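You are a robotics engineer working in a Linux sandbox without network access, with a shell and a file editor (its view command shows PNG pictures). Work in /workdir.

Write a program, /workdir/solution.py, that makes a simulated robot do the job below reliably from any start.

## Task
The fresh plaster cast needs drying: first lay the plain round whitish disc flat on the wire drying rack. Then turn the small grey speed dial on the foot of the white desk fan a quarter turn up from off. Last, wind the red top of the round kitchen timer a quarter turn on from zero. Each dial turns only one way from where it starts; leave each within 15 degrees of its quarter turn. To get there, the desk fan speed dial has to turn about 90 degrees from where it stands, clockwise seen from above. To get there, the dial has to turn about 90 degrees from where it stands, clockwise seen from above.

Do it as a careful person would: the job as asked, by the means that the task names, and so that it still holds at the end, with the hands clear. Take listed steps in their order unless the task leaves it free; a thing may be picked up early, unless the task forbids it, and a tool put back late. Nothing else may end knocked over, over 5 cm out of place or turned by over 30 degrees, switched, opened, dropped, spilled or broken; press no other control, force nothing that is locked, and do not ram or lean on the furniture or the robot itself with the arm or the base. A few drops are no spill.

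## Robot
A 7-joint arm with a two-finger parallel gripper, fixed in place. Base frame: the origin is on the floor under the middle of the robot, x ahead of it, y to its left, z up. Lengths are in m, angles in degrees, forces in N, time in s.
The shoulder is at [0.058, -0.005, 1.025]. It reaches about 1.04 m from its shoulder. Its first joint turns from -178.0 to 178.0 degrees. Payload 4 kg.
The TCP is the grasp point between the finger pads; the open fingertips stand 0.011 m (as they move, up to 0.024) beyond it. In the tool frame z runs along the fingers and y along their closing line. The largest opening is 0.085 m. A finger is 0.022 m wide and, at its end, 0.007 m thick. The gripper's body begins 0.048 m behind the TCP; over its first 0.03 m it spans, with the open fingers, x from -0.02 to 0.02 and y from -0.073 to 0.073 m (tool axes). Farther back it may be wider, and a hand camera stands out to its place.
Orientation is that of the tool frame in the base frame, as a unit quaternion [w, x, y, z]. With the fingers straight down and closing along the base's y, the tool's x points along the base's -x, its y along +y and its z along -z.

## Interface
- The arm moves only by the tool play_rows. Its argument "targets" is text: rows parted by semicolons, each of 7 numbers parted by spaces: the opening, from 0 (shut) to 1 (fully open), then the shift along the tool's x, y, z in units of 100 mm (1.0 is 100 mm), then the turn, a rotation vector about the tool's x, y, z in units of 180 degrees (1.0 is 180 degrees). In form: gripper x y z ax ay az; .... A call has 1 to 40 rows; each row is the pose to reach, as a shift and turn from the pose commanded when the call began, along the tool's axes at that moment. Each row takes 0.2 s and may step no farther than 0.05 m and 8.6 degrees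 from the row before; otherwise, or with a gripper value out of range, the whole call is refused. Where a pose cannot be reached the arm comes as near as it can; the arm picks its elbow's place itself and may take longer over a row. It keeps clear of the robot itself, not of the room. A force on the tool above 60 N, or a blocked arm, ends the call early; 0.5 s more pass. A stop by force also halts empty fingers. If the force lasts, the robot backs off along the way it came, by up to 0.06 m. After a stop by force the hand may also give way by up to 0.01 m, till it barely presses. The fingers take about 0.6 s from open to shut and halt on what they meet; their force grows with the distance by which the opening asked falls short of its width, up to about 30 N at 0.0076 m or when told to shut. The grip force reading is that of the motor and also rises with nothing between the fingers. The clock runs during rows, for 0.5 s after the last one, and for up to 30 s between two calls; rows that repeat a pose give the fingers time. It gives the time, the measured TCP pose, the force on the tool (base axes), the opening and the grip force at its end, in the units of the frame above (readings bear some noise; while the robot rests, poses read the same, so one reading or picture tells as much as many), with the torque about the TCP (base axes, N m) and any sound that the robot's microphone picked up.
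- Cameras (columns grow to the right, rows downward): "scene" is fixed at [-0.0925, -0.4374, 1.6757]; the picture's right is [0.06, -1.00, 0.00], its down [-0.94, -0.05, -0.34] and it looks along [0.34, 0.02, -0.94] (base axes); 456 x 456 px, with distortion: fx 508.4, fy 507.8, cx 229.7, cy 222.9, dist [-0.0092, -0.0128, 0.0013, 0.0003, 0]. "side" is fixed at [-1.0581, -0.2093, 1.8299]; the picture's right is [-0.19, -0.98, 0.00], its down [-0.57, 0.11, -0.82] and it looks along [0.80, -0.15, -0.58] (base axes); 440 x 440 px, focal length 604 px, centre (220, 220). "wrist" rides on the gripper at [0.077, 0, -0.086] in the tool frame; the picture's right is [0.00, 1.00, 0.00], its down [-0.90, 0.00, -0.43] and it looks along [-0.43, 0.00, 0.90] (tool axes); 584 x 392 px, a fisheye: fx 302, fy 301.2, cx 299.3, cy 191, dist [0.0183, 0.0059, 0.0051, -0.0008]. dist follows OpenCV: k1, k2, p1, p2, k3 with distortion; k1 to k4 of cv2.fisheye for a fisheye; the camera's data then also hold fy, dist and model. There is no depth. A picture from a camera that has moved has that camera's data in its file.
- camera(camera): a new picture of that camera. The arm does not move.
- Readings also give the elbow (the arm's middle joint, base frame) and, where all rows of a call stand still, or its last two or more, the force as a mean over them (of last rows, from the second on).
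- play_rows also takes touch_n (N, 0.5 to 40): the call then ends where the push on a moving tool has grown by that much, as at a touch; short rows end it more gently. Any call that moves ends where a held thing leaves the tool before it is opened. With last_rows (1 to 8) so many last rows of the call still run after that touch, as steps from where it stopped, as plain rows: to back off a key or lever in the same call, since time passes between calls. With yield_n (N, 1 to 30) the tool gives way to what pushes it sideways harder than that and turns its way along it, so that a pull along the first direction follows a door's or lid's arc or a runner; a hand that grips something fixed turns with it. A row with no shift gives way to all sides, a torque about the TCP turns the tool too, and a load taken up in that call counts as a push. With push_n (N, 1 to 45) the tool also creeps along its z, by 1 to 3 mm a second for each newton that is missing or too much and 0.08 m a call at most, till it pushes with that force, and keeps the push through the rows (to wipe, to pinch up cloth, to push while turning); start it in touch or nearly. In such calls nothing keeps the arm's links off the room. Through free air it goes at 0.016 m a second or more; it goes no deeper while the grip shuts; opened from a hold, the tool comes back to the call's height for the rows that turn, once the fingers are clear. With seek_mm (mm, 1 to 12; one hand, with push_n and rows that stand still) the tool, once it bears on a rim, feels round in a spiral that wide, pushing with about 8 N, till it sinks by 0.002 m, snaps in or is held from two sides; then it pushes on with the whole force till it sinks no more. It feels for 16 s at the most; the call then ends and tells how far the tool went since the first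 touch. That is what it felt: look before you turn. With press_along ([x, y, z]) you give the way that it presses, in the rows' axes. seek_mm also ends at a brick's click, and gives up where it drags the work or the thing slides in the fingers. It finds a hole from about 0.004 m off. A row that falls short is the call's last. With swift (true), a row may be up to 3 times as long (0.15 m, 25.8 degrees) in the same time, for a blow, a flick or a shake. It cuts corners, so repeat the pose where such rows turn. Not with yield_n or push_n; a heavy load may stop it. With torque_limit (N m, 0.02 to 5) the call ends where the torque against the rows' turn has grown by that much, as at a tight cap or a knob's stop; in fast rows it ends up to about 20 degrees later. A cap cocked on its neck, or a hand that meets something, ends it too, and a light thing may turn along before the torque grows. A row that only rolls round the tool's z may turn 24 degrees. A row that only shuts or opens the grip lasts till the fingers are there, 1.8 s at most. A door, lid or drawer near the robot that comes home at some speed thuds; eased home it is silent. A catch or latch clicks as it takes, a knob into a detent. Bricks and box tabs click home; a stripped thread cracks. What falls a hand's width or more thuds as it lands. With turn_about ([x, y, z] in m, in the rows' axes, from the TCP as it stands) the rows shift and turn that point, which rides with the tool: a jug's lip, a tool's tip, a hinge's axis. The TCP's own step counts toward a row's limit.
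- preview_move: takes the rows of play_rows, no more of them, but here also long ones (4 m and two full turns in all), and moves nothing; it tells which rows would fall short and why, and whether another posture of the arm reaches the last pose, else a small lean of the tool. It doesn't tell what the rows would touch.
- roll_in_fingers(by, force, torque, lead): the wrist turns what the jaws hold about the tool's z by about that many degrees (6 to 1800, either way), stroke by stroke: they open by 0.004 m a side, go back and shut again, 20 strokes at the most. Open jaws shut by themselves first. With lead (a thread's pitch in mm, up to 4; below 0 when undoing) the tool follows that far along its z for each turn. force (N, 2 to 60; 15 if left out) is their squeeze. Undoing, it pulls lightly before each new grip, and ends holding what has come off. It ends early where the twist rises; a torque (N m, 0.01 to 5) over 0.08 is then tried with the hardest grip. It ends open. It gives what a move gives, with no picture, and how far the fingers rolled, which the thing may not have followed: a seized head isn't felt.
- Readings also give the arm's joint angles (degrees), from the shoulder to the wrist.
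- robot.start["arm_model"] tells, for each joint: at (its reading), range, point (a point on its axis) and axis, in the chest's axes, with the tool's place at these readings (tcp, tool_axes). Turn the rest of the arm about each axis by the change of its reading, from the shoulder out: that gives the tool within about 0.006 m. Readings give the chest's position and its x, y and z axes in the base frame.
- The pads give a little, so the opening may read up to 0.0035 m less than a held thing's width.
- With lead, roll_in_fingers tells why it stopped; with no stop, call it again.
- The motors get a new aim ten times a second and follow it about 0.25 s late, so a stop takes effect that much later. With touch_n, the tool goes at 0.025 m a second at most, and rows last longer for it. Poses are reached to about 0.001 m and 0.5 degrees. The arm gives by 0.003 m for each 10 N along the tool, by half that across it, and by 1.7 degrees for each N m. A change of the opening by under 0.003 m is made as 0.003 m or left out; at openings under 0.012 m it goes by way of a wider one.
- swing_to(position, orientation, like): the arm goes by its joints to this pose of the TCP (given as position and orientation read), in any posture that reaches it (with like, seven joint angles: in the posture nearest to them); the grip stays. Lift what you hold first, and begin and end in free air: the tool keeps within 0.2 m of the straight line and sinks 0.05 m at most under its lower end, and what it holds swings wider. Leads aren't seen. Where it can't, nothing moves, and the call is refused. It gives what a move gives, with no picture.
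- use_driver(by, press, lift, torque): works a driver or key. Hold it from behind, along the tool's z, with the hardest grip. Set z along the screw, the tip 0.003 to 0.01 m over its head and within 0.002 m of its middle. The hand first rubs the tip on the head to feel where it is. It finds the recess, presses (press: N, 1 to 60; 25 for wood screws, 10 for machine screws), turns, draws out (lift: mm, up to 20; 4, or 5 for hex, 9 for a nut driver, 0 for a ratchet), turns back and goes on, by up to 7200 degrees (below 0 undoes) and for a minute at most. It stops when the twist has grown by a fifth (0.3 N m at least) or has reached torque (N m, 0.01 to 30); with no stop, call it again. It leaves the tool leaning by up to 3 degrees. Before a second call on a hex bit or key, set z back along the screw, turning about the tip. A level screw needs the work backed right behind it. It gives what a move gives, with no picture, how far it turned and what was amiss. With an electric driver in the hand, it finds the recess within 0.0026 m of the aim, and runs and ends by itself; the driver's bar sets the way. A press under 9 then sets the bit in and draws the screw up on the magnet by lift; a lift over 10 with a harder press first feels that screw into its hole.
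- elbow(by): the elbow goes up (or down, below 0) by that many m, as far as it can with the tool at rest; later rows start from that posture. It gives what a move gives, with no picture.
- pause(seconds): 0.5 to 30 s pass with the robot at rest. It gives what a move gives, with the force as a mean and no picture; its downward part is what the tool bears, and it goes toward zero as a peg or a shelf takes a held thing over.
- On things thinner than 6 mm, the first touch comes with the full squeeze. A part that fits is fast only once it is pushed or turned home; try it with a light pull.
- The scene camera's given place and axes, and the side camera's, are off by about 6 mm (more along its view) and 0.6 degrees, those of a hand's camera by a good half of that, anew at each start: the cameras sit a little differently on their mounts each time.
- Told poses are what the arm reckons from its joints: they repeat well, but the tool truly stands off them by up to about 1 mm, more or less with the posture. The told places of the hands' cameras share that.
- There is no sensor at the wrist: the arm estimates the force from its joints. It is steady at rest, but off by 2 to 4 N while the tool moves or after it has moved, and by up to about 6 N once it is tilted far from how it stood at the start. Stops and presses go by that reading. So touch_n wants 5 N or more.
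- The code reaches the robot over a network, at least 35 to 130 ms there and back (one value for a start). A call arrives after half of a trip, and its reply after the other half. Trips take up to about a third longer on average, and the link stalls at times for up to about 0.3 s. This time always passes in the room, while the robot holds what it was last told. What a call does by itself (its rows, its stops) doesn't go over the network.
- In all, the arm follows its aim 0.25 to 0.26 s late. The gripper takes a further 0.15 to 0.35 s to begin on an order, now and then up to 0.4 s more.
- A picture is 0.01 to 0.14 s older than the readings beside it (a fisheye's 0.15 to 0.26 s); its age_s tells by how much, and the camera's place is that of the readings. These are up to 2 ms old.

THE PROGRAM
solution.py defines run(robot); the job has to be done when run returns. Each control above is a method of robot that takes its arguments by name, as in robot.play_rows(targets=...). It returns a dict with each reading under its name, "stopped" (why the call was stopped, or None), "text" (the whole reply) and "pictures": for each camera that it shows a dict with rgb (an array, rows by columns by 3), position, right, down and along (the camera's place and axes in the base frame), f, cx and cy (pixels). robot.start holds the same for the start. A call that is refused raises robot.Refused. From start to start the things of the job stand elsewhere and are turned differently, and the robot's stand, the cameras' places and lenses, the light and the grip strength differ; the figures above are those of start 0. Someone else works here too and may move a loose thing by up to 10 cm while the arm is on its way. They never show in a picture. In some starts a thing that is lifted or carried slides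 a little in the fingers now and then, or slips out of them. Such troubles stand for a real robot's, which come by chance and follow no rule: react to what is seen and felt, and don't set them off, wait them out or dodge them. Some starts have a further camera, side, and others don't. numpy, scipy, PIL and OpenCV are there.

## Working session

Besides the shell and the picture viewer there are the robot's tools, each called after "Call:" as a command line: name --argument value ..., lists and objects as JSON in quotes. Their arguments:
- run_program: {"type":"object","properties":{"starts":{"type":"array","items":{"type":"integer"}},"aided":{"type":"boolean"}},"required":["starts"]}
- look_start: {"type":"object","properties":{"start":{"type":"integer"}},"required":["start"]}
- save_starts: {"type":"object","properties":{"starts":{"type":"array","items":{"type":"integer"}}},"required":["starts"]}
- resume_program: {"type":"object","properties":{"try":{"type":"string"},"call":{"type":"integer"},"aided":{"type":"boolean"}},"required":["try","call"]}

Start 0 reads:
time_s: 0.0
position: [0.3832, -0.2549, 1.052]
orientation: [0.001, 0.0, 1.0, 0.0]
ft_force: [0.0, 0.0, 0.0]
torque: [0.0, 0.0, 0.0]
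gripper_width: 0.0853
finger_force: 0.0
joint angles: [-25.0, 14.5, 17.5, 89.0, -4.4, 77.1, -136.9]
elbow: [0.1549, -0.0502, 1.4322]
chest position: [0.0, 0.0002, 1.0248]
chest axes: [[1.0, 0.0, 0.0], [0.0, 1.0, 0.0], [0.0, 0.0, 1.0]]
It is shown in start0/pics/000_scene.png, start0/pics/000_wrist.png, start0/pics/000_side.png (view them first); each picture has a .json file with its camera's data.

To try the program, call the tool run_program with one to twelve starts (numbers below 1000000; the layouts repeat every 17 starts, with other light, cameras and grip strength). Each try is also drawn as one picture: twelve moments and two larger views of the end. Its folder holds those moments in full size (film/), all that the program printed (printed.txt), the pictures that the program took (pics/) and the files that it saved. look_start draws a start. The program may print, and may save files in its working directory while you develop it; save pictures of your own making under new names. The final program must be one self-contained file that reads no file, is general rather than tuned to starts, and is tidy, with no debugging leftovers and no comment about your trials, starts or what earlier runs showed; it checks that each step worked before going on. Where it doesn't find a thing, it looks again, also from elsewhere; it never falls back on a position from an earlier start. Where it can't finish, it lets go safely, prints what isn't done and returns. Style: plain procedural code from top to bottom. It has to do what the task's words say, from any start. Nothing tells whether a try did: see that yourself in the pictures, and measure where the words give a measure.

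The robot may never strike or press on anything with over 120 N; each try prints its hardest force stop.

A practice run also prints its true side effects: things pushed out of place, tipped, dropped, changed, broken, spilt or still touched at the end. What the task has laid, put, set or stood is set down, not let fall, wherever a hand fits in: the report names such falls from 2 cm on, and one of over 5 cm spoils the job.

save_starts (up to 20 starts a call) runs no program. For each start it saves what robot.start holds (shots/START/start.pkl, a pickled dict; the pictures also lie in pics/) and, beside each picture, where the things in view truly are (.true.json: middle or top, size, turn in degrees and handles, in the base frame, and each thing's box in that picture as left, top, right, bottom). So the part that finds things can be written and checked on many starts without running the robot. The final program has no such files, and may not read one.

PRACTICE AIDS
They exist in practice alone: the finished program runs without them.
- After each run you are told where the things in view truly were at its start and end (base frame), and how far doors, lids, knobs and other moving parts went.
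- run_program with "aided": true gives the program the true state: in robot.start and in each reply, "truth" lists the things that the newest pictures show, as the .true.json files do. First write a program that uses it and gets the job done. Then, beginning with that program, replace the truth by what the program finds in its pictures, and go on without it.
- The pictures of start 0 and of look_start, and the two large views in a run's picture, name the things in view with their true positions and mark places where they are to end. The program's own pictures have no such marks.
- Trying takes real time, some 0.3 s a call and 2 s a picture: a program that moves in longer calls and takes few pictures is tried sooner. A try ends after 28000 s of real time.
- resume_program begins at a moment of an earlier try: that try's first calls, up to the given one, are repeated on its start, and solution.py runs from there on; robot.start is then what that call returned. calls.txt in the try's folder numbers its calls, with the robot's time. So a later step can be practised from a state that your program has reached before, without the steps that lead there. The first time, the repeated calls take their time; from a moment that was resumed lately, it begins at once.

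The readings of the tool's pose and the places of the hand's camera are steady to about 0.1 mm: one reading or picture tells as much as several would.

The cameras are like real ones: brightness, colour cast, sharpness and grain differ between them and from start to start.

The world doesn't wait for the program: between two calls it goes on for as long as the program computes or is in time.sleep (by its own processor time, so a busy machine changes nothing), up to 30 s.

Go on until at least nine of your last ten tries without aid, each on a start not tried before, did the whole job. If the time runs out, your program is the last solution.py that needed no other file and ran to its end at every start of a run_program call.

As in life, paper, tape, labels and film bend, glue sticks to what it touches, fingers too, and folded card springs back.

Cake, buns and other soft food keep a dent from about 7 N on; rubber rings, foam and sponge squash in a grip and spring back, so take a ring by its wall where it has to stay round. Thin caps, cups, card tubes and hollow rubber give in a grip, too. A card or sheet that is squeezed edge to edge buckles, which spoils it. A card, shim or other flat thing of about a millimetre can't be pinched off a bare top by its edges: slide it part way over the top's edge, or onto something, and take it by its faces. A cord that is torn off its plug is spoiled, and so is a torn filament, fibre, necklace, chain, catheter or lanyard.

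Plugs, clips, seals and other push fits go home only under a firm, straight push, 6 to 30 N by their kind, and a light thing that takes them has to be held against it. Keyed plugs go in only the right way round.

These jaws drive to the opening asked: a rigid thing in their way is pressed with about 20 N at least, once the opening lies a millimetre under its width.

```bash
cd /workdir; ls -laR . | head -50; cat start0/pics/*.json; nproc; free -g; python3 -c "import cv2, scipy, numpy, sys; print(cv2.__version__, scipy.__version__, numpy.__version__, sys.version)"; pip list 2>/dev/null
```

```text
.:
total 16
drwxr-xr-x  4 agent agent 4096 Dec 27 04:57 .
drwxr-xr-x 22 root  root  4096 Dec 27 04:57 ..
drwxr-xr-x  2 agent agent 4096 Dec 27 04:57 pics
drwxr-xr-x  3 agent agent 4096 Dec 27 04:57 start0

./pics:
total 8
drwxr-xr-x 2 agent agent 4096 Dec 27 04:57 .
drwxr-xr-x 4 agent agent 4096 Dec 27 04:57 ..

./start0:
total 12
drwxr-xr-x 3 agent agent 4096 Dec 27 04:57 .
drwxr-xr-x 4 agent agent 4096 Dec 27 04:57 ..
drwxr-xr-x 2 agent agent 4096 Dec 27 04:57 pics

./start0/pics:
total 916
drwxr-xr-x 2 agent agent   4096 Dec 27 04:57 .
drwxr-xr-x 3 agent agent   4096 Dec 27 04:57 ..
-rw-r--r-- 1 agent agent    279 Jan  1  1970 000_scene.json
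-rw-r--r-- 1 agent agent 324762 Jan  1  1970 000_scene.png
-rw-r--r-- 1 agent agent    199 Jan  1  1970 000_side.json
-rw-r--r-- 1 agent agent 270453 Jan  1  1970 000_side.png
-rw-r--r-- 1 agent agent    274 Jan  1  1970 000_wrist.json
-rw-r--r-- 1 agent agent 313555 Jan  1  1970 000_wrist.png
{"position": [-0.0925, -0.4374, 1.6757], "right": [0.0551, -0.9985, 0.0], "down": [-0.9403, -0.0519, -0.3365], "along": [0.3359, 0.0185, -0.9417], "f": 508.4, "cx": 229.7, "cy": 222.9, "fy": 507.8, "dist": [-0.0092, -0.0128, 0.0013, 0.0003, 0], "model": "radial", "age_s": 0.105}{"position": [-1.0581, -0.2093, 1.8299], "right": [-0.1851, -0.9827, 0.0], "down": [-0.566, 0.1066, -0.8175], "along": [0.8034, -0.1513, -0.576], "f": 604.4, "cx": 220.0, "cy": 220.0, "age_s": 0.096}{"position": [0.3077, -0.2554, 1.1377], "right": [-0.0008, 1.0, -0.0009], "down": [0.9022, 0.0011, 0.4313], "along": [0.4313, -0.0005, -0.9022], "f": 302.0, "cx": 299.3, "cy": 191.0, "fy": 301.2, "dist": [0.0183, 0.0059, 0.0051, -0.0008], "model": "fisheye", "age_s": 0.233}2
               total        used        free      shared  buff/cache   available
Mem:               3           0           3           0           0           3
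Swap:              0           0           0
4.12.0 1.16.1 2.3.5 3.13.15 (main, Aug  5 2026, 12:25:43) [GCC 15.3.0]
```

View /workdir/start0/pics/000_scene.png

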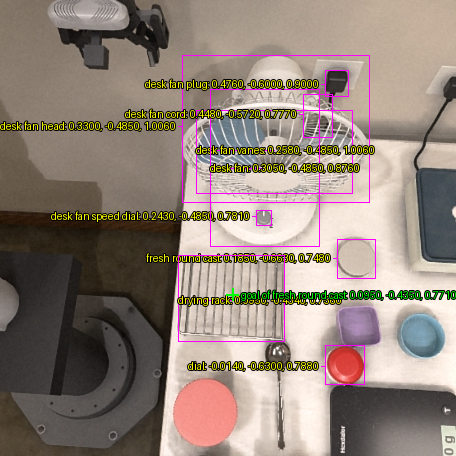

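View /workdir/start0/pics/000_wrist.png

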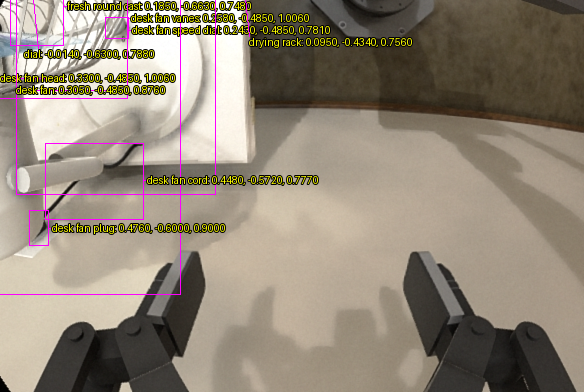

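View /workdir/start0/pics/000_side.png

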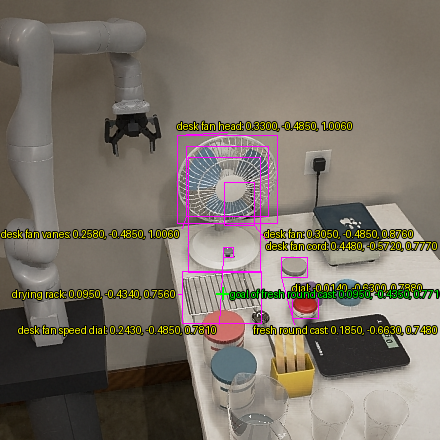

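Call:
save_starts --starts '[0,1,2,3,4,5,6,7,8,9,10,11,12,13,14,15,16,17,18,19]'

```text
shots/0: start.pkl, pics/000_scene.true.json, pics/000_wrist.true.json, pics/000_side.true.json
shots/1: start.pkl, pics/000_scene.true.json, pics/000_wrist.true.json, pics/000_side.true.json
shots/2: start.pkl, pics/000_scene.true.json, pics/000_wrist.true.json, pics/000_side.true.json
shots/3: start.pkl, pics/000_scene.true.json, pics/000_wrist.true.json, pics/000_side.true.json
shots/4: start.pkl, pics/000_scene.true.json, pics/000_wrist.true.json, pics/000_side.true.json
shots/5: start.pkl, pics/000_scene.true.json, pics/000_wrist.true.json, pics/000_side.true.json
shots/6: start.pkl, pics/000_scene.true.json, pics/000_wrist.true.json, pics/000_side.true.json
shots/7: start.pkl, pics/000_scene.true.json, pics/000_wrist.true.json, pics/000_side.true.json
shots/8: start.pkl, pics/000_scene.true.json, pics/000_wrist.true.json, pics/000_side.true.json
shots/9: start.pkl, pics/000_scene.true.json, pics/000_wrist.true.json, pics/000_side.true.json
shots/10: start.pkl, pics/000_scene.true.json, pics/000_wrist.true.json, pics/000_side.true.json
shots/11: start.pkl, pics/000_scene.true.json, pics/000_wrist.true.json, pics/000_side.true.json
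shots/12: start.pkl, pics/000_scene.true.json, pics/000_wrist.true.json, pics/000_side.true.json
shots/13: start.pkl, pics/000_scene.true.json, pics/000_wrist.true.json, pics/000_side.true.json
shots/14: start.pkl, pics/000_scene.true.json, pics/000_wrist.true.json, pics/000_side.true.json
shots/15: start.pkl, pics/000_scene.true.json, pics/000_wrist.true.json, pics/000_side.true.json
shots/16: start.pkl, pics/000_scene.true.json, pics/000_wrist.true.json, pics/000_side.true.json
shots/17: start.pkl, pics/000_scene.true.json, pics/000_wrist.true.json, pics/000_side.true.json
shots/18: start.pkl, pics/000_scene.true.json, pics/000_wrist.true.json, pics/000_side.true.json
shots/19: start.pkl, pics/000_scene.true.json, pics/000_wrist.true.json, pics/000_side.true.json
```

```bash
cd /workdir; ls -R shots/0 shots/1; cat shots/0/pics/000_scene.true.json; echo; python3 -c "
import pickle, numpy as np
s=pickle.load(open('shots/0/start.pkl','rb'))
for k,v in s.items():
    if k=='pictures':
        for c,p in v.items(): print(c,{a:(b if a!='rgb' else b.shape) for a,b in p.items()})
    else: print(k,repr(v))
"
```

```text
shots/0:
pics
start.pkl

shots/0/pics:
000_scene.json
000_scene.png
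000_scene.true.json
000_side.json
000_side.png
000_side.true.json
000_wrist.json
000_wrist.png
000_wrist.true.json

shots/1:
pics
start.pkl

shots/1/pics:
000_scene.json
000_scene.png
000_scene.true.json
000_side.json
000_side.png
000_side.true.json
000_wrist.json
000_wrist.png
000_wrist.true.json
{"time_s": 0.0, "things": [{"name": "fresh round cast", "centre": [0.185, -0.663, 0.748], "size": [0.07, 0.07, 0.016], "yaw": -173.0, "tilt": 0, "foot_top_z": [0.74, 0.756], "box": [337, 239, 375, 278]}, {"name": "drying rack", "top": [0.095, -0.435, 0.771], "size": [0.124, 0.16], "yaw": 0.0}, {"name": "desk fan speed dial", "centre": [0.243, -0.485, 0.781], "handles": [[0.243, -0.485, 0.784]], "moves": "turns", "axis": [0.0, 0.0, -1.0], "pivot": [0.243, -0.485, 0.767], "now": 0.0, "shut_open": [0.0, 120.0], "box": [256, 210, 271, 225]}, {"name": "dial", "centre": [-0.014, -0.63, 0.788], "moves": "turns", "axis": [0.0, 0.0, -1.0], "pivot": [-0.014, -0.63, 0.779], "now": 0.0, "shut_open": [0.0, 355.0], "box": [325, 345, 364, 384]}, {"name": "desk fan head", "centre": [0.33, -0.485, 1.006], "handles": [[0.257, -0.485, 1.136]], "moves": "turns", "axis": [0.0, -1.0, 0.0], "pivot": [0.355, -0.485, 1.006], "now": 0.0, "shut_open": [0.0, 25.0], "box": [182, 55, 369, 202]}, {"name": "desk fan vanes", "centre": [0.258, -0.485, 1.006], "moves": "turns", "axis": [1.0, 0.0, 0.0], "pivot": [0.285, -0.485, 1.006], "now": -0.0, "shut_open": [0.0, 360.0], "box": [196, 110, 352, 193]}, {"name": "desk fan", "centre": [0.305, -0.485, 0.876], "size": [0.21, 0.21, 0.272], "yaw": 0.0, "tilt": 0, "foot_top_z": [0.74, 1.012], "box": [210, 89, 319, 246]}, {"name": "desk fan plug", "centre": [0.476, -0.6, 0.9], "size": [0.036, 0.04, 0.043], "yaw": -90.0, "tilt": 90, "foot_top_z": [0.88, 0.92], "box": [325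, 70, 348, 96]}, {"name": "desk fan cord", "centre": [0.448, -0.572, 0.777], "corners": [[0.411, -0.485, 0.751], [0.411, -0.485, 0.751], [0.458, -0.609, 0.772], [0.464, -0.603, 0.828]], "top_z": 0.87, "box": [303, 94, 332, 137]}, {"name": "drying rack", "centre": [0.095, -0.434, 0.756], "size": [0.147, 0.185, 0.032], "yaw": 0.0, "tilt": 0, "foot_top_z": [0.74, 0.772], "box": [178, 255, 284, 341]}]}
stopped None
text 'time_s: 0.0\nposition: [0.3832, -0.2549, 1.052]\norientation: [0.001, 0.0, 1.0, 0.0]\nft_force: [0.0, 0.0, 0.0]\ntorque: [0.0, 0.0, 0.0]\ngripper_width: 0.0853\nfinger_force: 0.0\njoint angles: [-25.0, 14.5, 17.5, 89.0, -4.4, 77.1, -136.9]\nelbow: [0.1549, -0.0502, 1.4322]\nchest position: [0.0, 0.0002, 1.0248]\nchest axes: [[1.0, 0.0, 0.0], [0.0, 1.0, 0.0], [0.0, 0.0, 1.0]]'
time_s 0.0
position [0.3832, -0.2549, 1.052]
orientation [0.001, 0.0, 1.0, 0.0]
ft_force [0.0, 0.0, 0.0]
torque [0.0, 0.0, 0.0]
gripper_width 0.0853
finger_force 0.0
joint angles [-25.0, 14.5, 17.5, 89.0, -4.4, 77.1, -136.9]
elbow [0.1549, -0.0502, 1.4322]
chest position [0.0, 0.0002, 1.0248]
chest axes [[1.0, 0.0, 0.0], [0.0, 1.0, 0.0], [0.0, 0.0, 1.0]]
scene {'position': array([-0.0925, -0.4374,  1.6757]), 'right': array([ 0.0551, -0.9985,  0.    ]), 'down': array([-0.9403, -0.0519, -0.3365]), 'along': array([ 0.3359,  0.0185, -0.9417]), 'f': 508.4, 'cx': 229.7, 'cy': 222.9, 'fy': 507.8, 'dist': array([-0.0092, -0.0128,  0.0013,  0.0003,  0.    ]), 'model': 'radial', 'age_s': 0.105, 'rgb': (456, 456, 3)}
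wrist {'position': array([ 0.3077, -0.2554,  1.1377]), 'right': array([-8.e-04,  1.e+00, -9.e-04]), 'down': array([0.9022, 0.0011, 0.4313]), 'along': array([ 4.313e-01, -5.000e-04, -9.022e-01]), 'f': 302.0, 'cx': 299.3, 'cy': 191.0, 'fy': 301.2, 'dist': array([ 0.0183,  0.0059,  0.0051, -0.0008]), 'model': 'fisheye', 'age_s': 0.233, 'rgb': (392, 584, 3)}
side {'position': array([-1.0581, -0.2093,  1.8299]), 'right': array([-0.1851, -0.9827,  0.    ]), 'down': array([-0.566 ,  0.1066, -0.8175]), 'along': array([ 0.8034, -0.1513, -0.576 ]), 'f': 604.4, 'cx': 220.0, 'cy': 220.0, 'age_s': 0.096, 'rgb': (440, 440, 3)}
arm_model {'at': [-25.05, 14.47, 17.54, 89.03, -4.44, 77.11, -136.91], 'range': [[-175.0, 175.0], [-126.0, 126.0], [-175.0, 175.0], [2.0, 145.0], [-175.0, 175.0], [-117.0, 117.0], [-175.0, 175.0]], 'point': [[0.06, 0.0, -0.1284], [0.0577, -0.0049, 0.0], [0.1026, -0.0329, 0.2037], [0.1545, -0.0504, 0.4069], [0.3073, -0.1844, 0.3602], [0.3829, -0.2548, 0.3367], [0.3832, -0.2548, 0.1693]], 'axis': [[0.0, 0.0, 1.0], [0.4234, 0.906, 0.0], [-0.2263, 0.1058, -0.9683], [0.668, 0.7403, -0.0753], [-0.7126, 0.6656, 0.2218], [0.6826, 0.7308, 0.0002], [-0.001, 0.0007, 1.0]], 'slides': [False, False, False, False, False, False, False], 'tcp': [0.3833, -0.2549, 0.0272], 'tool_axes': [[-1.0, -0.0008, -0.001], [-0.0008, 1.0, -0.0007], [0.001, -0.0007, -1.0]]}
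```

```bash
cd /workdir; cat > summ.py <<'E'
import pickle, json, numpy as np, sys, glob, os
for i in sorted(int(d) for d in os.listdir('shots')):
    s=pickle.load(open(f'shots/{i}/start.pkl','rb'))
    th={}
    for f in sorted(glob.glob(f'shots/{i}/pics/*.true.json')):
        for t in json.load(open(f))['things']:
            th.setdefault(t['name']+('_top' if 'top' in t else ''),t)
    print(i,'tcp',s['position'],s['orientation'],'chest',s['chest position'],s['arm_model']['point'][1],'J',s['joint angles'],list(s['pictures']), s['scene']['position'],s['scene']['rgb'].shape,s['scene']['f'])
    for n in ['fresh round cast','drying rack','drying rack_top','desk fan','desk fan speed dial','dial']:
        t=th.get(n)
        if t: print('    ',n,{k:v for k,v in t.items() if k in('centre','top','size','yaw','foot_top_z','pivot','now','shut_open','handles')})
        else: print('    ',n,'MISSING')
E
python3 summ.py
```

```text
Traceback (most recent call last):
  File "/workdir/summ.py", line 8, in <module>
    print(i,'tcp',s['position'],s['orientation'],'chest',s['chest position'],s['arm_model']['point'][1],'J',s['joint angles'],list(s['pictures']), s['scene']['position'],s['scene']['rgb'].shape,s['scene']['f'])
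                                                                                                                                                   ~^^^^^^^^^
KeyError: 'scene'
```

```bash
cd /workdir; mkdir -p view; cat > mont.py <<'E'
import pickle, numpy as np, cv2, sys
cam=sys.argv[1]; ids=[int(a) for a in sys.argv[3:]]
ims=[]
for i in ids:
    s=pickle.load(open(f'shots/{i}/start.pkl','rb'))
    im=cv2.cvtColor(s[cam]['rgb'],cv2.COLOR_RGB2BGR)
    im=cv2.resize(im,(600,int(600*im.shape[0]/im.shape[1])),interpolation=cv2.INTER_CUBIC)
    cv2.putText(im,str(i),(5,25),0,0.9,(0,255,0),2)
    ims.append(im)
h=max(i.shape[0] for i in ims)
ims=[np.pad(i,((0,h-i.shape[0]),(0,0),(0,0))) for i in ims]
while len(ims)%3: ims.append(ims[0]*0)
cv2.imwrite(sys.argv[2],np.vstack([np.hstack(ims[k:k+3]) for k in range(0,len(ims),3)]))
E
python3 mont.py scene view/a.png 0 1 2 3 4 5; python3 mont.py scene view/b.png 6 7 8 9 10 11; python3 mont.py scene view/c.png 12 13 14 15 16 17
```

```text
Traceback (most recent call last):
  File "/workdir/mont.py", line 6, in <module>
    im=cv2.cvtColor(s[cam]['rgb'],cv2.COLOR_RGB2BGR)
                    ~^^^^^
KeyError: 'scene'
Traceback (most recent call last):
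  File "/workdir/mont.py", line 6, in <module>
    im=cv2.cvtColor(s[cam]['rgb'],cv2.COLOR_RGB2BGR)
                    ~^^^^^
KeyError: 'scene'
Traceback (most recent call last):
  File "/workdir/mont.py", line 6, in <module>
    im=cv2.cvtColor(s[cam]['rgb'],cv2.COLOR_RGB2BGR)
                    ~^^^^^
KeyError: 'scene'
```

```bash
cd /workdir; sed -i "s/s\['scene'\]/s['pictures']['scene']/g" summ.py; sed -i "s/s\[cam\]/s['pictures'][cam]/" mont.py; python3 summ.py; python3 mont.py scene view/a.png 0 1 2 3 4 5; python3 mont.py scene view/b.png 6 7 8 9 10 11; python3 mont.py scene view/c.png 12 13 14 15 16 17
```

```text
0 tcp [0.3832, -0.2549, 1.052] [0.001, 0.0, 1.0, 0.0] chest [0.0, 0.0002, 1.0248] [0.0577, -0.0049, 0.0] J [-25.0, 14.5, 17.5, 89.0, -4.4, 77.1, -136.9] ['scene', 'wrist', 'side'] [-0.0925 -0.4374  1.6757] (456, 456, 3) 508.4
     fresh round cast {'centre': [0.185, -0.663, 0.748], 'size': [0.07, 0.07, 0.016], 'yaw': -173.0, 'foot_top_z': [0.74, 0.756]}
     drying rack {'centre': [0.095, -0.434, 0.756], 'size': [0.147, 0.185, 0.032], 'yaw': 0.0, 'foot_top_z': [0.74, 0.772]}
     drying rack_top {'top': [0.095, -0.435, 0.771], 'size': [0.124, 0.16], 'yaw': 0.0}
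     desk fan {'centre': [0.305, -0.485, 0.876], 'size': [0.21, 0.21, 0.272], 'yaw': 0.0, 'foot_top_z': [0.74, 1.012]}
     desk fan speed dial {'centre': [0.243, -0.485, 0.781], 'handles': [[0.243, -0.485, 0.784]], 'pivot': [0.243, -0.485, 0.767], 'now': 0.0, 'shut_open': [0.0, 120.0]}
     dial {'centre': [-0.014, -0.63, 0.788], 'pivot': [-0.014, -0.63, 0.779], 'now': 0.0, 'shut_open': [0.0, 355.0]}
1 tcp [0.3724, 0.0549, 1.1444] [0.0, 0.0, 1.0, 0.0] chest [0.0001, 0.0001, 1.0249] [0.0648, 0.0025, 0.0] J [117.3, -28.3, 70.0, 89.6, 26.8, 99.6, 135.1] ['scene', 'wrist', 'side'] [ 0.2835 -0.6537  2.071 ] (456, 456, 3) 615.6
     fresh round cast {'centre': [0.631, -0.397, 0.748], 'size': [0.07, 0.07, 0.016], 'yaw': 4.0, 'foot_top_z': [0.74, 0.756]}
     drying rack MISSING
     drying rack_top {'top': [0.375, -0.311, 0.771], 'size': [0.124, 0.16], 'yaw': 45.0}
     desk fan MISSING
     desk fan speed dial {'centre': [0.515, -0.242, 0.781], 'handles': [[0.515, -0.242, 0.784]], 'pivot': [0.515, -0.242, 0.767], 'now': 0.0, 'shut_open': [0.0, 120.0]}
     dial {'centre': [0.436, -0.526, 0.788], 'pivot': [0.436, -0.526, 0.779], 'now': 0.0, 'shut_open': [0.0, 355.0]}
2 tcp [0.3731, -0.2259, 1.0582] [0.0, 0.0, 1.0, 0.0] chest [0.0, 0.0, 1.0248] [0.0584, -0.0051, 0.0] J [-16.9, 11.0, 23.6, 92.6, -4.5, 77.3, -139.0] ['scene', 'wrist', 'side'] [-0.1853 -0.2893  2.0334] (456, 456, 3) 615.6
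     fresh round cast {'centre': [0.175, -0.697, 0.748], 'size': [0.07, 0.07, 0.016], 'yaw': 82.0, 'foot_top_z': [0.74, 0.756]}
     drying rack MISSING
     drying rack_top {'top': [0.095, -0.485, 0.771], 'size': [0.124, 0.16], 'yaw': 0.0}
     desk fan {'centre': [0.305, -0.535, 0.876], 'size': [0.21, 0.21, 0.272], 'yaw': 0.0, 'foot_top_z': [0.74, 1.012]}
     desk fan speed dial {'centre': [0.243, -0.535, 0.781], 'handles': [[0.243, -0.535, 0.784]], 'pivot': [0.243, -0.535, 0.767], 'now': 0.0, 'shut_open': [0.0, 120.0]}
     dial {'centre': [-0.014, -0.68, 0.788], 'pivot': [-0.014, -0.68, 0.779], 'now': 0.0, 'shut_open': [0.0, 355.0]}
3 tcp [0.455, -0.0803, 1.0817] [0.0, 0.001, 1.0, 0.0] chest [-0.0, 0.0, 1.0248] [0.061, -0.0053, 0.0] J [10.7, 13.1, 29.0, 86.3, -6.4, 82.3, -161.5] ['scene', 'wrist', 'side'] [ 0.209  -0.39    1.6795] (456, 456, 3) 515.4
     fresh round cast {'centre': [0.65, -0.412, 0.748], 'size': [0.07, 0.07, 0.016], 'yaw': -28.0, 'foot_top_z': [0.74, 0.756]}
     drying rack {'centre': [0.41, -0.346, 0.756], 'size': [0.147, 0.185, 0.032], 'yaw': 45.0, 'foot_top_z': [0.74, 0.772]}
     drying rack_top {'top': [0.41, -0.347, 0.771], 'size': [0.124, 0.16], 'yaw': 45.0}
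     desk fan {'centre': [0.594, -0.233, 0.876], 'size': [0.21, 0.21, 0.272], 'yaw': 45.0, 'foot_top_z': [0.74, 1.012]}
     desk fan speed dial {'centre': [0.55, -0.277, 0.781], 'handles': [[0.55, -0.277, 0.784]], 'pivot': [0.55, -0.277, 0.767], 'now': 0.0, 'shut_open': [0.0, 120.0]}
     dial {'centre': [0.471, -0.561, 0.788], 'pivot': [0.471, -0.561, 0.779], 'now': 0.0, 'shut_open': [0.0, 355.0]}
4 tcp [0.1035, -0.4136, 1.1285] [0.0, -0.001, 1.0, 0.0] chest [-0.0001, 0.0001, 1.0248] [0.055, -0.002, 0.0] J [-67.7, 14.1, 22.6, 75.8, -5.4, 91.1, -90.4] ['scene', 'wrist', 'side'] [-0.1527 -0.538   1.6951] (456, 456, 3) 505.5
     fresh round cast {'centre': [0.19, -0.733, 0.748], 'size': [0.07, 0.07, 0.016], 'yaw': 63.0, 'foot_top_z': [0.74, 0.756]}
     drying rack {'centre': [0.095, -0.484, 0.756], 'size': [0.147, 0.185, 0.032], 'yaw': 0.0, 'foot_top_z': [0.74, 0.772]}
     drying rack_top {'top': [0.095, -0.485, 0.771], 'size': [0.124, 0.16], 'yaw': 0.0}
     desk fan {'centre': [0.305, -0.535, 0.876], 'size': [0.21, 0.21, 0.272], 'yaw': 0.0, 'foot_top_z': [0.74, 1.012]}
     desk fan speed dial {'centre': [0.243, -0.535, 0.781], 'handles': [[0.243, -0.535, 0.784]], 'pivot': [0.243, -0.535, 0.767], 'now': 0.0, 'shut_open': [0.0, 120.0]}
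     dial {'centre': [-0.014, -0.68, 0.788], 'pivot': [-0.014, -0.68, 0.779], 'now': 0.0, 'shut_open': [0.0, 355.0]}
5 tcp [0.3356, -0.3141, 1.0425] [0.0, -0.001, 1.0, 0.001] chest [0.0001, 0.0001, 1.0249] [0.056, -0.0036, 0.0] J [-48.1, 15.6, 1.2, 88.7, -0.4, 75.7, -130.6] ['scene', 'wrist', 'side'] [-0.1238 -0.2897  1.6685] (456, 456, 3) 542.5
     fresh round cast {'centre': [0.19, -0.694, 0.748], 'size': [0.07, 0.07, 0.016], 'yaw': 117.0, 'foot_top_z': [0.74, 0.756]}
     drying rack {'centre': [0.095, -0.434, 0.756], 'size': [0.147, 0.185, 0.032], 'yaw': 0.0, 'foot_top_z': [0.74, 0.772]}
     drying rack_top {'top': [0.095, -0.435, 0.771], 'size': [0.124, 0.16], 'yaw': 0.0}
     desk fan {'centre': [0.305, -0.485, 0.876], 'size': [0.21, 0.21, 0.272], 'yaw': 0.0, 'foot_top_z': [0.74, 1.012]}
     desk fan speed dial {'centre': [0.243, -0.485, 0.781], 'handles': [[0.243, -0.485, 0.784]], 'pivot': [0.243, -0.485, 0.767], 'now': 0.0, 'shut_open': [0.0, 120.0]}
     dial {'centre': [-0.014, -0.63, 0.788], 'pivot': [-0.014, -0.63, 0.779], 'now': 0.0, 'shut_open': [0.0, 355.0]}
6 tcp [0.3631, -0.099, 1.0897] [0.001, 0.0, 1.0, 0.0] chest [-0.0001, 0.0001, 1.0248] [0.0557, 0.0033, 0.0] J [-127.4, -18.7, -83.9, 95.9, -18.7, 86.3, -134.9] ['scene', 'wrist', 'side'] [ 0.1259 -0.3847  1.6857] (456, 456, 3) 539.6
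     fresh round cast {'centre': [0.679, -0.374, 0.748], 'size': [0.07, 0.07, 0.016], 'yaw': -87.0, 'foot_top_z': [0.74, 0.756]}
     drying rack {'centre': [0.374, -0.311, 0.756], 'size': [0.147, 0.185, 0.032], 'yaw': 45.0, 'foot_top_z': [0.74, 0.772]}
     drying rack_top {'top': [0.375, -0.311, 0.771], 'size': [0.124, 0.16], 'yaw': 45.0}
     desk fan {'centre': [0.559, -0.198, 0.876], 'size': [0.21, 0.21, 0.272], 'yaw': 45.0, 'foot_top_z': [0.74, 1.012]}
     desk fan speed dial {'centre': [0.515, -0.242, 0.781], 'handles': [[0.515, -0.242, 0.784]], 'pivot': [0.515, -0.242, 0.767], 'now': 0.0, 'shut_open': [0.0, 120.0]}
     dial {'centre': [0.436, -0.526, 0.788], 'pivot': [0.436, -0.526, 0.779], 'now': 0.0, 'shut_open': [0.0, 355.0]}
7 tcp [-0.1362, -0.399, 1.0839] [0.0, 0.0, 1.0, 0.0] chest [0.0001, -0.0, 1.0248] [0.0548, 0.0014, 0.0] J [-105.0, 18.3, 16.5, 77.8, -5.1, 84.6, -58.8] ['scene', 'wrist', 'side'] [-0.0675 -0.5933  1.6702] (456, 456, 3) 566.1
     fresh round cast {'centre': [0.085, -0.575, 0.748], 'size': [0.07, 0.07, 0.016], 'yaw': 0.0, 'foot_top_z': [0.74, 0.756]}
     drying rack {'centre': [0.095, -0.434, 0.756], 'size': [0.147, 0.185, 0.032], 'yaw': 0.0, 'foot_top_z': [0.74, 0.772]}
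     drying rack_top {'top': [0.095, -0.435, 0.771], 'size': [0.124, 0.16], 'yaw': 0.0}
     desk fan MISSING
     desk fan speed dial {'centre': [0.243, -0.485, 0.781], 'handles': [[0.243, -0.485, 0.784]], 'pivot': [0.243, -0.485, 0.767], 'now': 0.0, 'shut_open': [0.0, 120.0]}
     dial {'centre': [0.163, -0.658, 0.788], 'pivot': [0.163, -0.658, 0.779], 'now': 0.0, 'shut_open': [0.0, 355.0]}
8 tcp [0.2091, -0.3128, 1.0492] [0.0, 0.0, 1.0, 0.0] chest [-0.0, 0.0001, 1.025] [0.0552, -0.0024, 0.0] J [-63.1, 5.9, 1.9, 99.7, -0.2, 74.4, -115.0] ['scene', 'wrist', 'side'] [-0.0642 -0.2657  1.6911] (456, 456, 3) 577.2
     fresh round cast {'centre': [0.186, -0.677, 0.748], 'size': [0.07, 0.07, 0.016], 'yaw': -128.0, 'foot_top_z': [0.74, 0.756]}
     drying rack {'centre': [0.095, -0.434, 0.756], 'size': [0.147, 0.185, 0.032], 'yaw': 0.0, 'foot_top_z': [0.74, 0.772]}
     drying rack_top {'top': [0.095, -0.435, 0.771], 'size': [0.124, 0.16], 'yaw': 0.0}
     desk fan {'centre': [0.305, -0.485, 0.876], 'size': [0.21, 0.21, 0.272], 'yaw': 0.0, 'foot_top_z': [0.74, 1.012]}
     desk fan speed dial {'centre': [0.243, -0.485, 0.781], 'handles': [[0.243, -0.485, 0.784]], 'pivot': [0.243, -0.485, 0.767], 'now': 0.0, 'shut_open': [0.0, 120.0]}
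     dial {'centre': [-0.014, -0.63, 0.788], 'pivot': [-0.014, -0.63, 0.779], 'now': 0.0, 'shut_open': [0.0, 355.0]}
9 tcp [0.1293, -0.4414, 1.061] [0.0, 0.0, 1.0, 0.0] chest [0.0001, -0.0001, 1.0248] [0.0547, -0.0009, 0.0] J [-80.5, 18.9, 1.1, 80.7, -0.4, 80.4, -98.5] ['scene', 'wrist', 'side'] [-0.1092 -0.5222  1.7183] (456, 456, 3) 494.2
     fresh round cast {'centre': [0.205, -0.755, 0.748], 'size': [0.07, 0.07, 0.016], 'yaw': 91.0, 'foot_top_z': [0.74, 0.756]}
     drying rack {'centre': [0.095, -0.484, 0.756], 'size': [0.147, 0.185, 0.032], 'yaw': 0.0, 'foot_top_z': [0.74, 0.772]}
     drying rack_top {'top': [0.095, -0.485, 0.771], 'size': [0.124, 0.16], 'yaw': 0.0}
     desk fan {'centre': [0.305, -0.535, 0.876], 'size': [0.21, 0.21, 0.272], 'yaw': 0.0, 'foot_top_z': [0.74, 1.012]}
     desk fan speed dial {'centre': [0.243, -0.535, 0.781], 'handles': [[0.243, -0.535, 0.784]], 'pivot': [0.243, -0.535, 0.767], 'now': 0.0, 'shut_open': [0.0, 120.0]}
     dial {'centre': [-0.014, -0.68, 0.788], 'pivot': [-0.014, -0.68, 0.779], 'now': 0.0, 'shut_open': [0.0, 355.0]}
10 tcp [0.0444, -0.374, 1.1269] [0.001, 0.0, 1.0, -0.001] chest [-0.0, 0.0001, 1.0247] [0.0546, 0.0003, 0.0] J [-92.7, 8.1, -0.1, 82.8, 0.0, 89.0, -87.4] ['scene', 'wrist', 'side'] [-0.1174 -0.4321  2.0455] (456, 456, 3) 615.6
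     fresh round cast {'centre': [0.263, -0.65, 0.748], 'size': [0.07, 0.07, 0.016], 'yaw': -17.0, 'foot_top_z': [0.74, 0.756]}
     drying rack {'centre': [0.145, -0.434, 0.756], 'size': [0.147, 0.185, 0.032], 'yaw': 0.0, 'foot_top_z': [0.74, 0.772]}
     drying rack_top {'top': [0.145, -0.435, 0.771], 'size': [0.124, 0.16], 'yaw': 0.0}
     desk fan MISSING
     desk fan speed dial {'centre': [0.293, -0.485, 0.781], 'handles': [[0.293, -0.485, 0.784]], 'pivot': [0.293, -0.485, 0.767], 'now': 0.0, 'shut_open': [0.0, 120.0]}
     dial {'centre': [0.036, -0.63, 0.788], 'pivot': [0.036, -0.63, 0.779], 'now': 0.0, 'shut_open': [0.0, 355.0]}
11 tcp [0.0494, -0.3729, 1.1205] [0.0, 0.0, 1.0, 0.0] chest [0.0001, -0.0001, 1.0246] [0.0546, 0.0002, 0.0] J [-91.6, 8.0, 0.2, 84.1, 0.0, 87.9, -88.1] ['scene', 'wrist', 'side'] [-0.0777 -0.6824  1.6934] (456, 456, 3) 581.5
     fresh round cast {'centre': [0.195, -0.698, 0.748], 'size': [0.07, 0.07, 0.016], 'yaw': -123.0, 'foot_top_z': [0.74, 0.756]}
     drying rack {'centre': [0.095, -0.434, 0.756], 'size': [0.147, 0.185, 0.032], 'yaw': 0.0, 'foot_top_z': [0.74, 0.772]}
     drying rack_top {'top': [0.095, -0.435, 0.771], 'size': [0.124, 0.16], 'yaw': 0.0}
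     desk fan {'centre': [0.305, -0.485, 0.876], 'size': [0.21, 0.21, 0.272], 'yaw': 0.0, 'foot_top_z': [0.74, 1.012]}
     desk fan speed dial {'centre': [0.243, -0.485, 0.781], 'handles': [[0.243, -0.485, 0.784]], 'pivot': [0.243, -0.485, 0.767], 'now': 0.0, 'shut_open': [0.0, 120.0]}
     dial {'centre': [-0.014, -0.63, 0.788], 'pivot': [-0.014, -0.63, 0.779], 'now': 0.0, 'shut_open': [0.0, 355.0]}
12 tcp [0.0499, -0.3728, 1.1213] [0.0, 0.001, 1.0, 0.0] chest [0.0001, 0.0002, 1.0247] [0.0546, 0.0001, 0.0] J [-91.5, 8.0, 0.2, 84.0, 0.0, 88.0, -88.3] ['scene', 'wrist', 'side'] [-0.1377 -0.5548  1.6461] (456, 456, 3) 463.5
     fresh round cast {'centre': [0.085, -0.625, 0.748], 'size': [0.07, 0.07, 0.016], 'yaw': 0.0, 'foot_top_z': [0.74, 0.756]}
     drying rack {'centre': [0.095, -0.484, 0.756], 'size': [0.147, 0.185, 0.032], 'yaw': 0.0, 'foot_top_z': [0.74, 0.772]}
     drying rack_top {'top': [0.095, -0.485, 0.771], 'size': [0.124, 0.16], 'yaw': 0.0}
     desk fan MISSING
     desk fan speed dial {'centre': [0.243, -0.535, 0.781], 'handles': [[0.243, -0.535, 0.784]], 'pivot': [0.243, -0.535, 0.767], 'now': 0.0, 'shut_open': [0.0, 120.0]}
     dial {'centre': [0.191, -0.741, 0.788], 'pivot': [0.191, -0.741, 0.779], 'now': 0.0, 'shut_open': [0.0, 355.0]}
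13 tcp [0.3299, -0.3203, 1.0898] [0.0, 0.0, 1.0, -0.001] chest [0.0, -0.0001, 1.025] [0.0559, -0.0034, 0.0] J [-50.2, 14.6, -0.3, 81.4, 0.2, 83.9, -130.1] ['scene', 'wrist', 'side'] [-0.4302 -0.6669  1.3312] (456, 456, 3) 458.4
     fresh round cast {'centre': [0.337, -0.67, 0.748], 'size': [0.07, 0.07, 0.016], 'yaw': 68.0, 'foot_top_z': [0.74, 0.756]}
     drying rack {'centre': [0.145, -0.434, 0.756], 'size': [0.147, 0.185, 0.032], 'yaw': 0.0, 'foot_top_z': [0.74, 0.772]}
     drying rack_top {'top': [0.145, -0.435, 0.771], 'size': [0.124, 0.16], 'yaw': 0.0}
     desk fan {'centre': [0.355, -0.485, 0.876], 'size': [0.21, 0.21, 0.272], 'yaw': 0.0, 'foot_top_z': [0.74, 1.012]}
     desk fan speed dial {'centre': [0.293, -0.485, 0.781], 'handles': [[0.293, -0.485, 0.784]], 'pivot': [0.293, -0.485, 0.767], 'now': 0.0, 'shut_open': [0.0, 120.0]}
     dial {'centre': [0.224, -0.705, 0.788], 'pivot': [0.224, -0.705, 0.779], 'now': 0.0, 'shut_open': [0.0, 355.0]}
14 tcp [0.5211, 0.155, 1.0872] [0.0, 0.001, 1.0, 0.001] chest [-0.0001, -0.0, 1.0247] [0.0594, -0.0053, 0.0] J [-6.6, 30.6, -46.4, 66.9, 21.6, 90.9, 144.8] ['scene', 'wrist', 'side'] [ 0.4206 -0.4027  2.0601] (456, 456, 3) 615.6
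     fresh round cast {'centre': [0.573, -0.099, 0.748], 'size': [0.07, 0.07, 0.016], 'yaw': 45.0, 'foot_top_z': [0.74, 0.756]}
     drying rack {'centre': [0.48, 0.007, 0.756], 'size': [0.147, 0.185, 0.032], 'yaw': 45.0, 'foot_top_z': [0.74, 0.772]}
     drying rack_top {'top': [0.481, 0.007, 0.771], 'size': [0.124, 0.16], 'yaw': 45.0}
     desk fan {'centre': [0.665, 0.12, 0.876], 'size': [0.21, 0.21, 0.272], 'yaw': 45.0, 'foot_top_z': [0.74, 1.012]}
     desk fan speed dial {'centre': [0.621, 0.076, 0.781], 'handles': [[0.621, 0.076, 0.784]], 'pivot': [0.621, 0.076, 0.767], 'now': 0.0, 'shut_open': [0.0, 120.0]}
     dial {'centre': [0.732, -0.36, 0.788], 'pivot': [0.732, -0.36, 0.779], 'now': 0.0, 'shut_open': [0.0, 355.0]}
15 tcp [0.1112, -0.4464, 1.0566] [0.001, 0.0, 1.0, -0.001] chest [-0.0, 0.0001, 1.0248] [0.0547, -0.0006, 0.0] J [-83.6, 19.4, 0.1, 80.8, -0.1, 79.7, -96.3] ['scene', 'wrist', 'side'] [ 0.0672 -0.3986  1.6809] (456, 456, 3) 550.7
     fresh round cast {'centre': [0.576, -0.433, 0.748], 'size': [0.07, 0.07, 0.016], 'yaw': -141.0, 'foot_top_z': [0.74, 0.756]}
     drying rack {'centre': [0.374, -0.311, 0.756], 'size': [0.147, 0.185, 0.032], 'yaw': 45.0, 'foot_top_z': [0.74, 0.772]}
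     drying rack_top {'top': [0.375, -0.311, 0.771], 'size': [0.124, 0.16], 'yaw': 45.0}
     desk fan MISSING
     desk fan speed dial {'centre': [0.515, -0.242, 0.781], 'handles': [[0.515, -0.242, 0.784]], 'pivot': [0.515, -0.242, 0.767], 'now': 0.0, 'shut_open': [0.0, 120.0]}
     dial {'centre': [0.436, -0.526, 0.788], 'pivot': [0.436, -0.526, 0.779], 'now': 0.0, 'shut_open': [0.0, 355.0]}
16 tcp [0.2367, -0.3462, 1.1427] [0.0, 0.001, 1.0, 0.0] chest [-0.0001, 0.0, 1.0248] [0.0563, -0.0039, 0.0] J [-44.2, 10.3, 24.1, 78.0, -4.2, 92.6, -112.3] ['scene', 'wrist', 'side'] [-0.4246 -0.4563  1.4271] (456, 456, 3) 492.7
     fresh round cast {'centre': [0.085, -0.575, 0.748], 'size': [0.07, 0.07, 0.016], 'yaw': 0.0, 'foot_top_z': [0.74, 0.756]}
     drying rack {'centre': [0.095, -0.434, 0.756], 'size': [0.147, 0.185, 0.032], 'yaw': 0.0, 'foot_top_z': [0.74, 0.772]}
     drying rack_top {'top': [0.095, -0.435, 0.771], 'size': [0.124, 0.16], 'yaw': 0.0}
     desk fan {'centre': [0.305, -0.485, 0.876], 'size': [0.21, 0.21, 0.272], 'yaw': 0.0, 'foot_top_z': [0.74, 1.012]}
     desk fan speed dial {'centre': [0.243, -0.485, 0.781], 'handles': [[0.243, -0.485, 0.784]], 'pivot': [0.243, -0.485, 0.767], 'now': 0.0, 'shut_open': [0.0, 120.0]}
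     dial {'centre': [0.15, -0.664, 0.788], 'pivot': [0.15, -0.664, 0.779], 'now': 0.0, 'shut_open': [0.0, 355.0]}
17 tcp [0.1602, -0.4167, 1.1095] [0.0, 0.0, 1.0, 0.0] chest [0.0002, 0.0002, 1.0248] [0.0554, -0.0027, 0.0] J [-59.4, 16.1, 24.4, 76.8, -6.6, 88.5, -96.9] ['scene', 'wrist', 'side'] [-0.8    -0.8253  1.5292] (456, 456, 3) 615.6
     fresh round cast {'centre': [0.185, -0.663, 0.748], 'size': [0.07, 0.07, 0.016], 'yaw': -173.0, 'foot_top_z': [0.74, 0.756]}
     drying rack {'centre': [0.095, -0.434, 0.756], 'size': [0.147, 0.185, 0.032], 'yaw': 0.0, 'foot_top_z': [0.74, 0.772]}
     drying rack_top {'top': [0.095, -0.435, 0.771], 'size': [0.124, 0.16], 'yaw': 0.0}
     desk fan {'centre': [0.305, -0.485, 0.876], 'size': [0.21, 0.21, 0.272], 'yaw': 0.0, 'foot_top_z': [0.74, 1.012]}
     desk fan speed dial {'centre': [0.243, -0.485, 0.781], 'handles': [[0.243, -0.485, 0.784]], 'pivot': [0.243, -0.485, 0.767], 'now': 0.0, 'shut_open': [0.0, 120.0]}
     dial {'centre': [-0.014, -0.63, 0.788], 'pivot': [-0.014, -0.63, 0.779], 'now': 0.0, 'shut_open': [0.0, 355.0]}
18 tcp [0.2665, -0.2652, 1.1273] [0.0, 0.0, 1.0, 0.001] chest [0.0, -0.0001, 1.0245] [0.0557, -0.0033, 0.0] J [-52.3, 3.0, 0.0, 88.5, 0.0, 88.6, -127.6] ['scene', 'wrist', 'side'] [ 0.2418 -0.4772  1.7013] (456, 456, 3) 615.6
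     fresh round cast {'centre': [0.631, -0.397, 0.748], 'size': [0.07, 0.07, 0.016], 'yaw': 4.0, 'foot_top_z': [0.74, 0.756]}
     drying rack {'centre': [0.374, -0.311, 0.756], 'size': [0.147, 0.185, 0.032], 'yaw': 45.0, 'foot_top_z': [0.74, 0.772]}
     drying rack_top {'top': [0.375, -0.311, 0.771], 'size': [0.124, 0.16], 'yaw': 45.0}
     desk fan MISSING
     desk fan speed dial {'centre': [0.515, -0.242, 0.781], 'handles': [[0.515, -0.242, 0.784]], 'pivot': [0.515, -0.242, 0.767], 'now': 0.0, 'shut_open': [0.0, 120.0]}
     dial {'centre': [0.436, -0.526, 0.788], 'pivot': [0.436, -0.526, 0.779], 'now': 0.0, 'shut_open': [0.0, 355.0]}
19 tcp [-0.1441, -0.3476, 1.1132] [0.0, -0.001, 1.0, -0.001] chest [0.0, 0.0, 1.0248] [0.0554, 0.0027, 0.0] J [-120.2, 12.2, 0.5, 80.3, -0.1, 87.5, -59.2] ['scene', 'wrist', 'side'] [-0.0887 -0.4562  1.7089] (456, 456, 3) 556.2
     fresh round cast {'centre': [0.175, -0.697, 0.748], 'size': [0.07, 0.07, 0.016], 'yaw': 82.0, 'foot_top_z': [0.74, 0.756]}
     drying rack {'centre': [0.095, -0.484, 0.756], 'size': [0.147, 0.185, 0.032], 'yaw': 0.0, 'foot_top_z': [0.74, 0.772]}
     drying rack_top {'top': [0.095, -0.485, 0.771], 'size': [0.124, 0.16], 'yaw': 0.0}
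     desk fan MISSING
     desk fan speed dial {'centre': [0.243, -0.535, 0.781], 'handles': [[0.243, -0.535, 0.784]], 'pivot': [0.243, -0.535, 0.767], 'now': 0.0, 'shut_open': [0.0, 120.0]}
     dial {'centre': [-0.014, -0.68, 0.788], 'pivot': [-0.014, -0.68, 0.779], 'now': 0.0, 'shut_open': [0.0, 355.0]}
```

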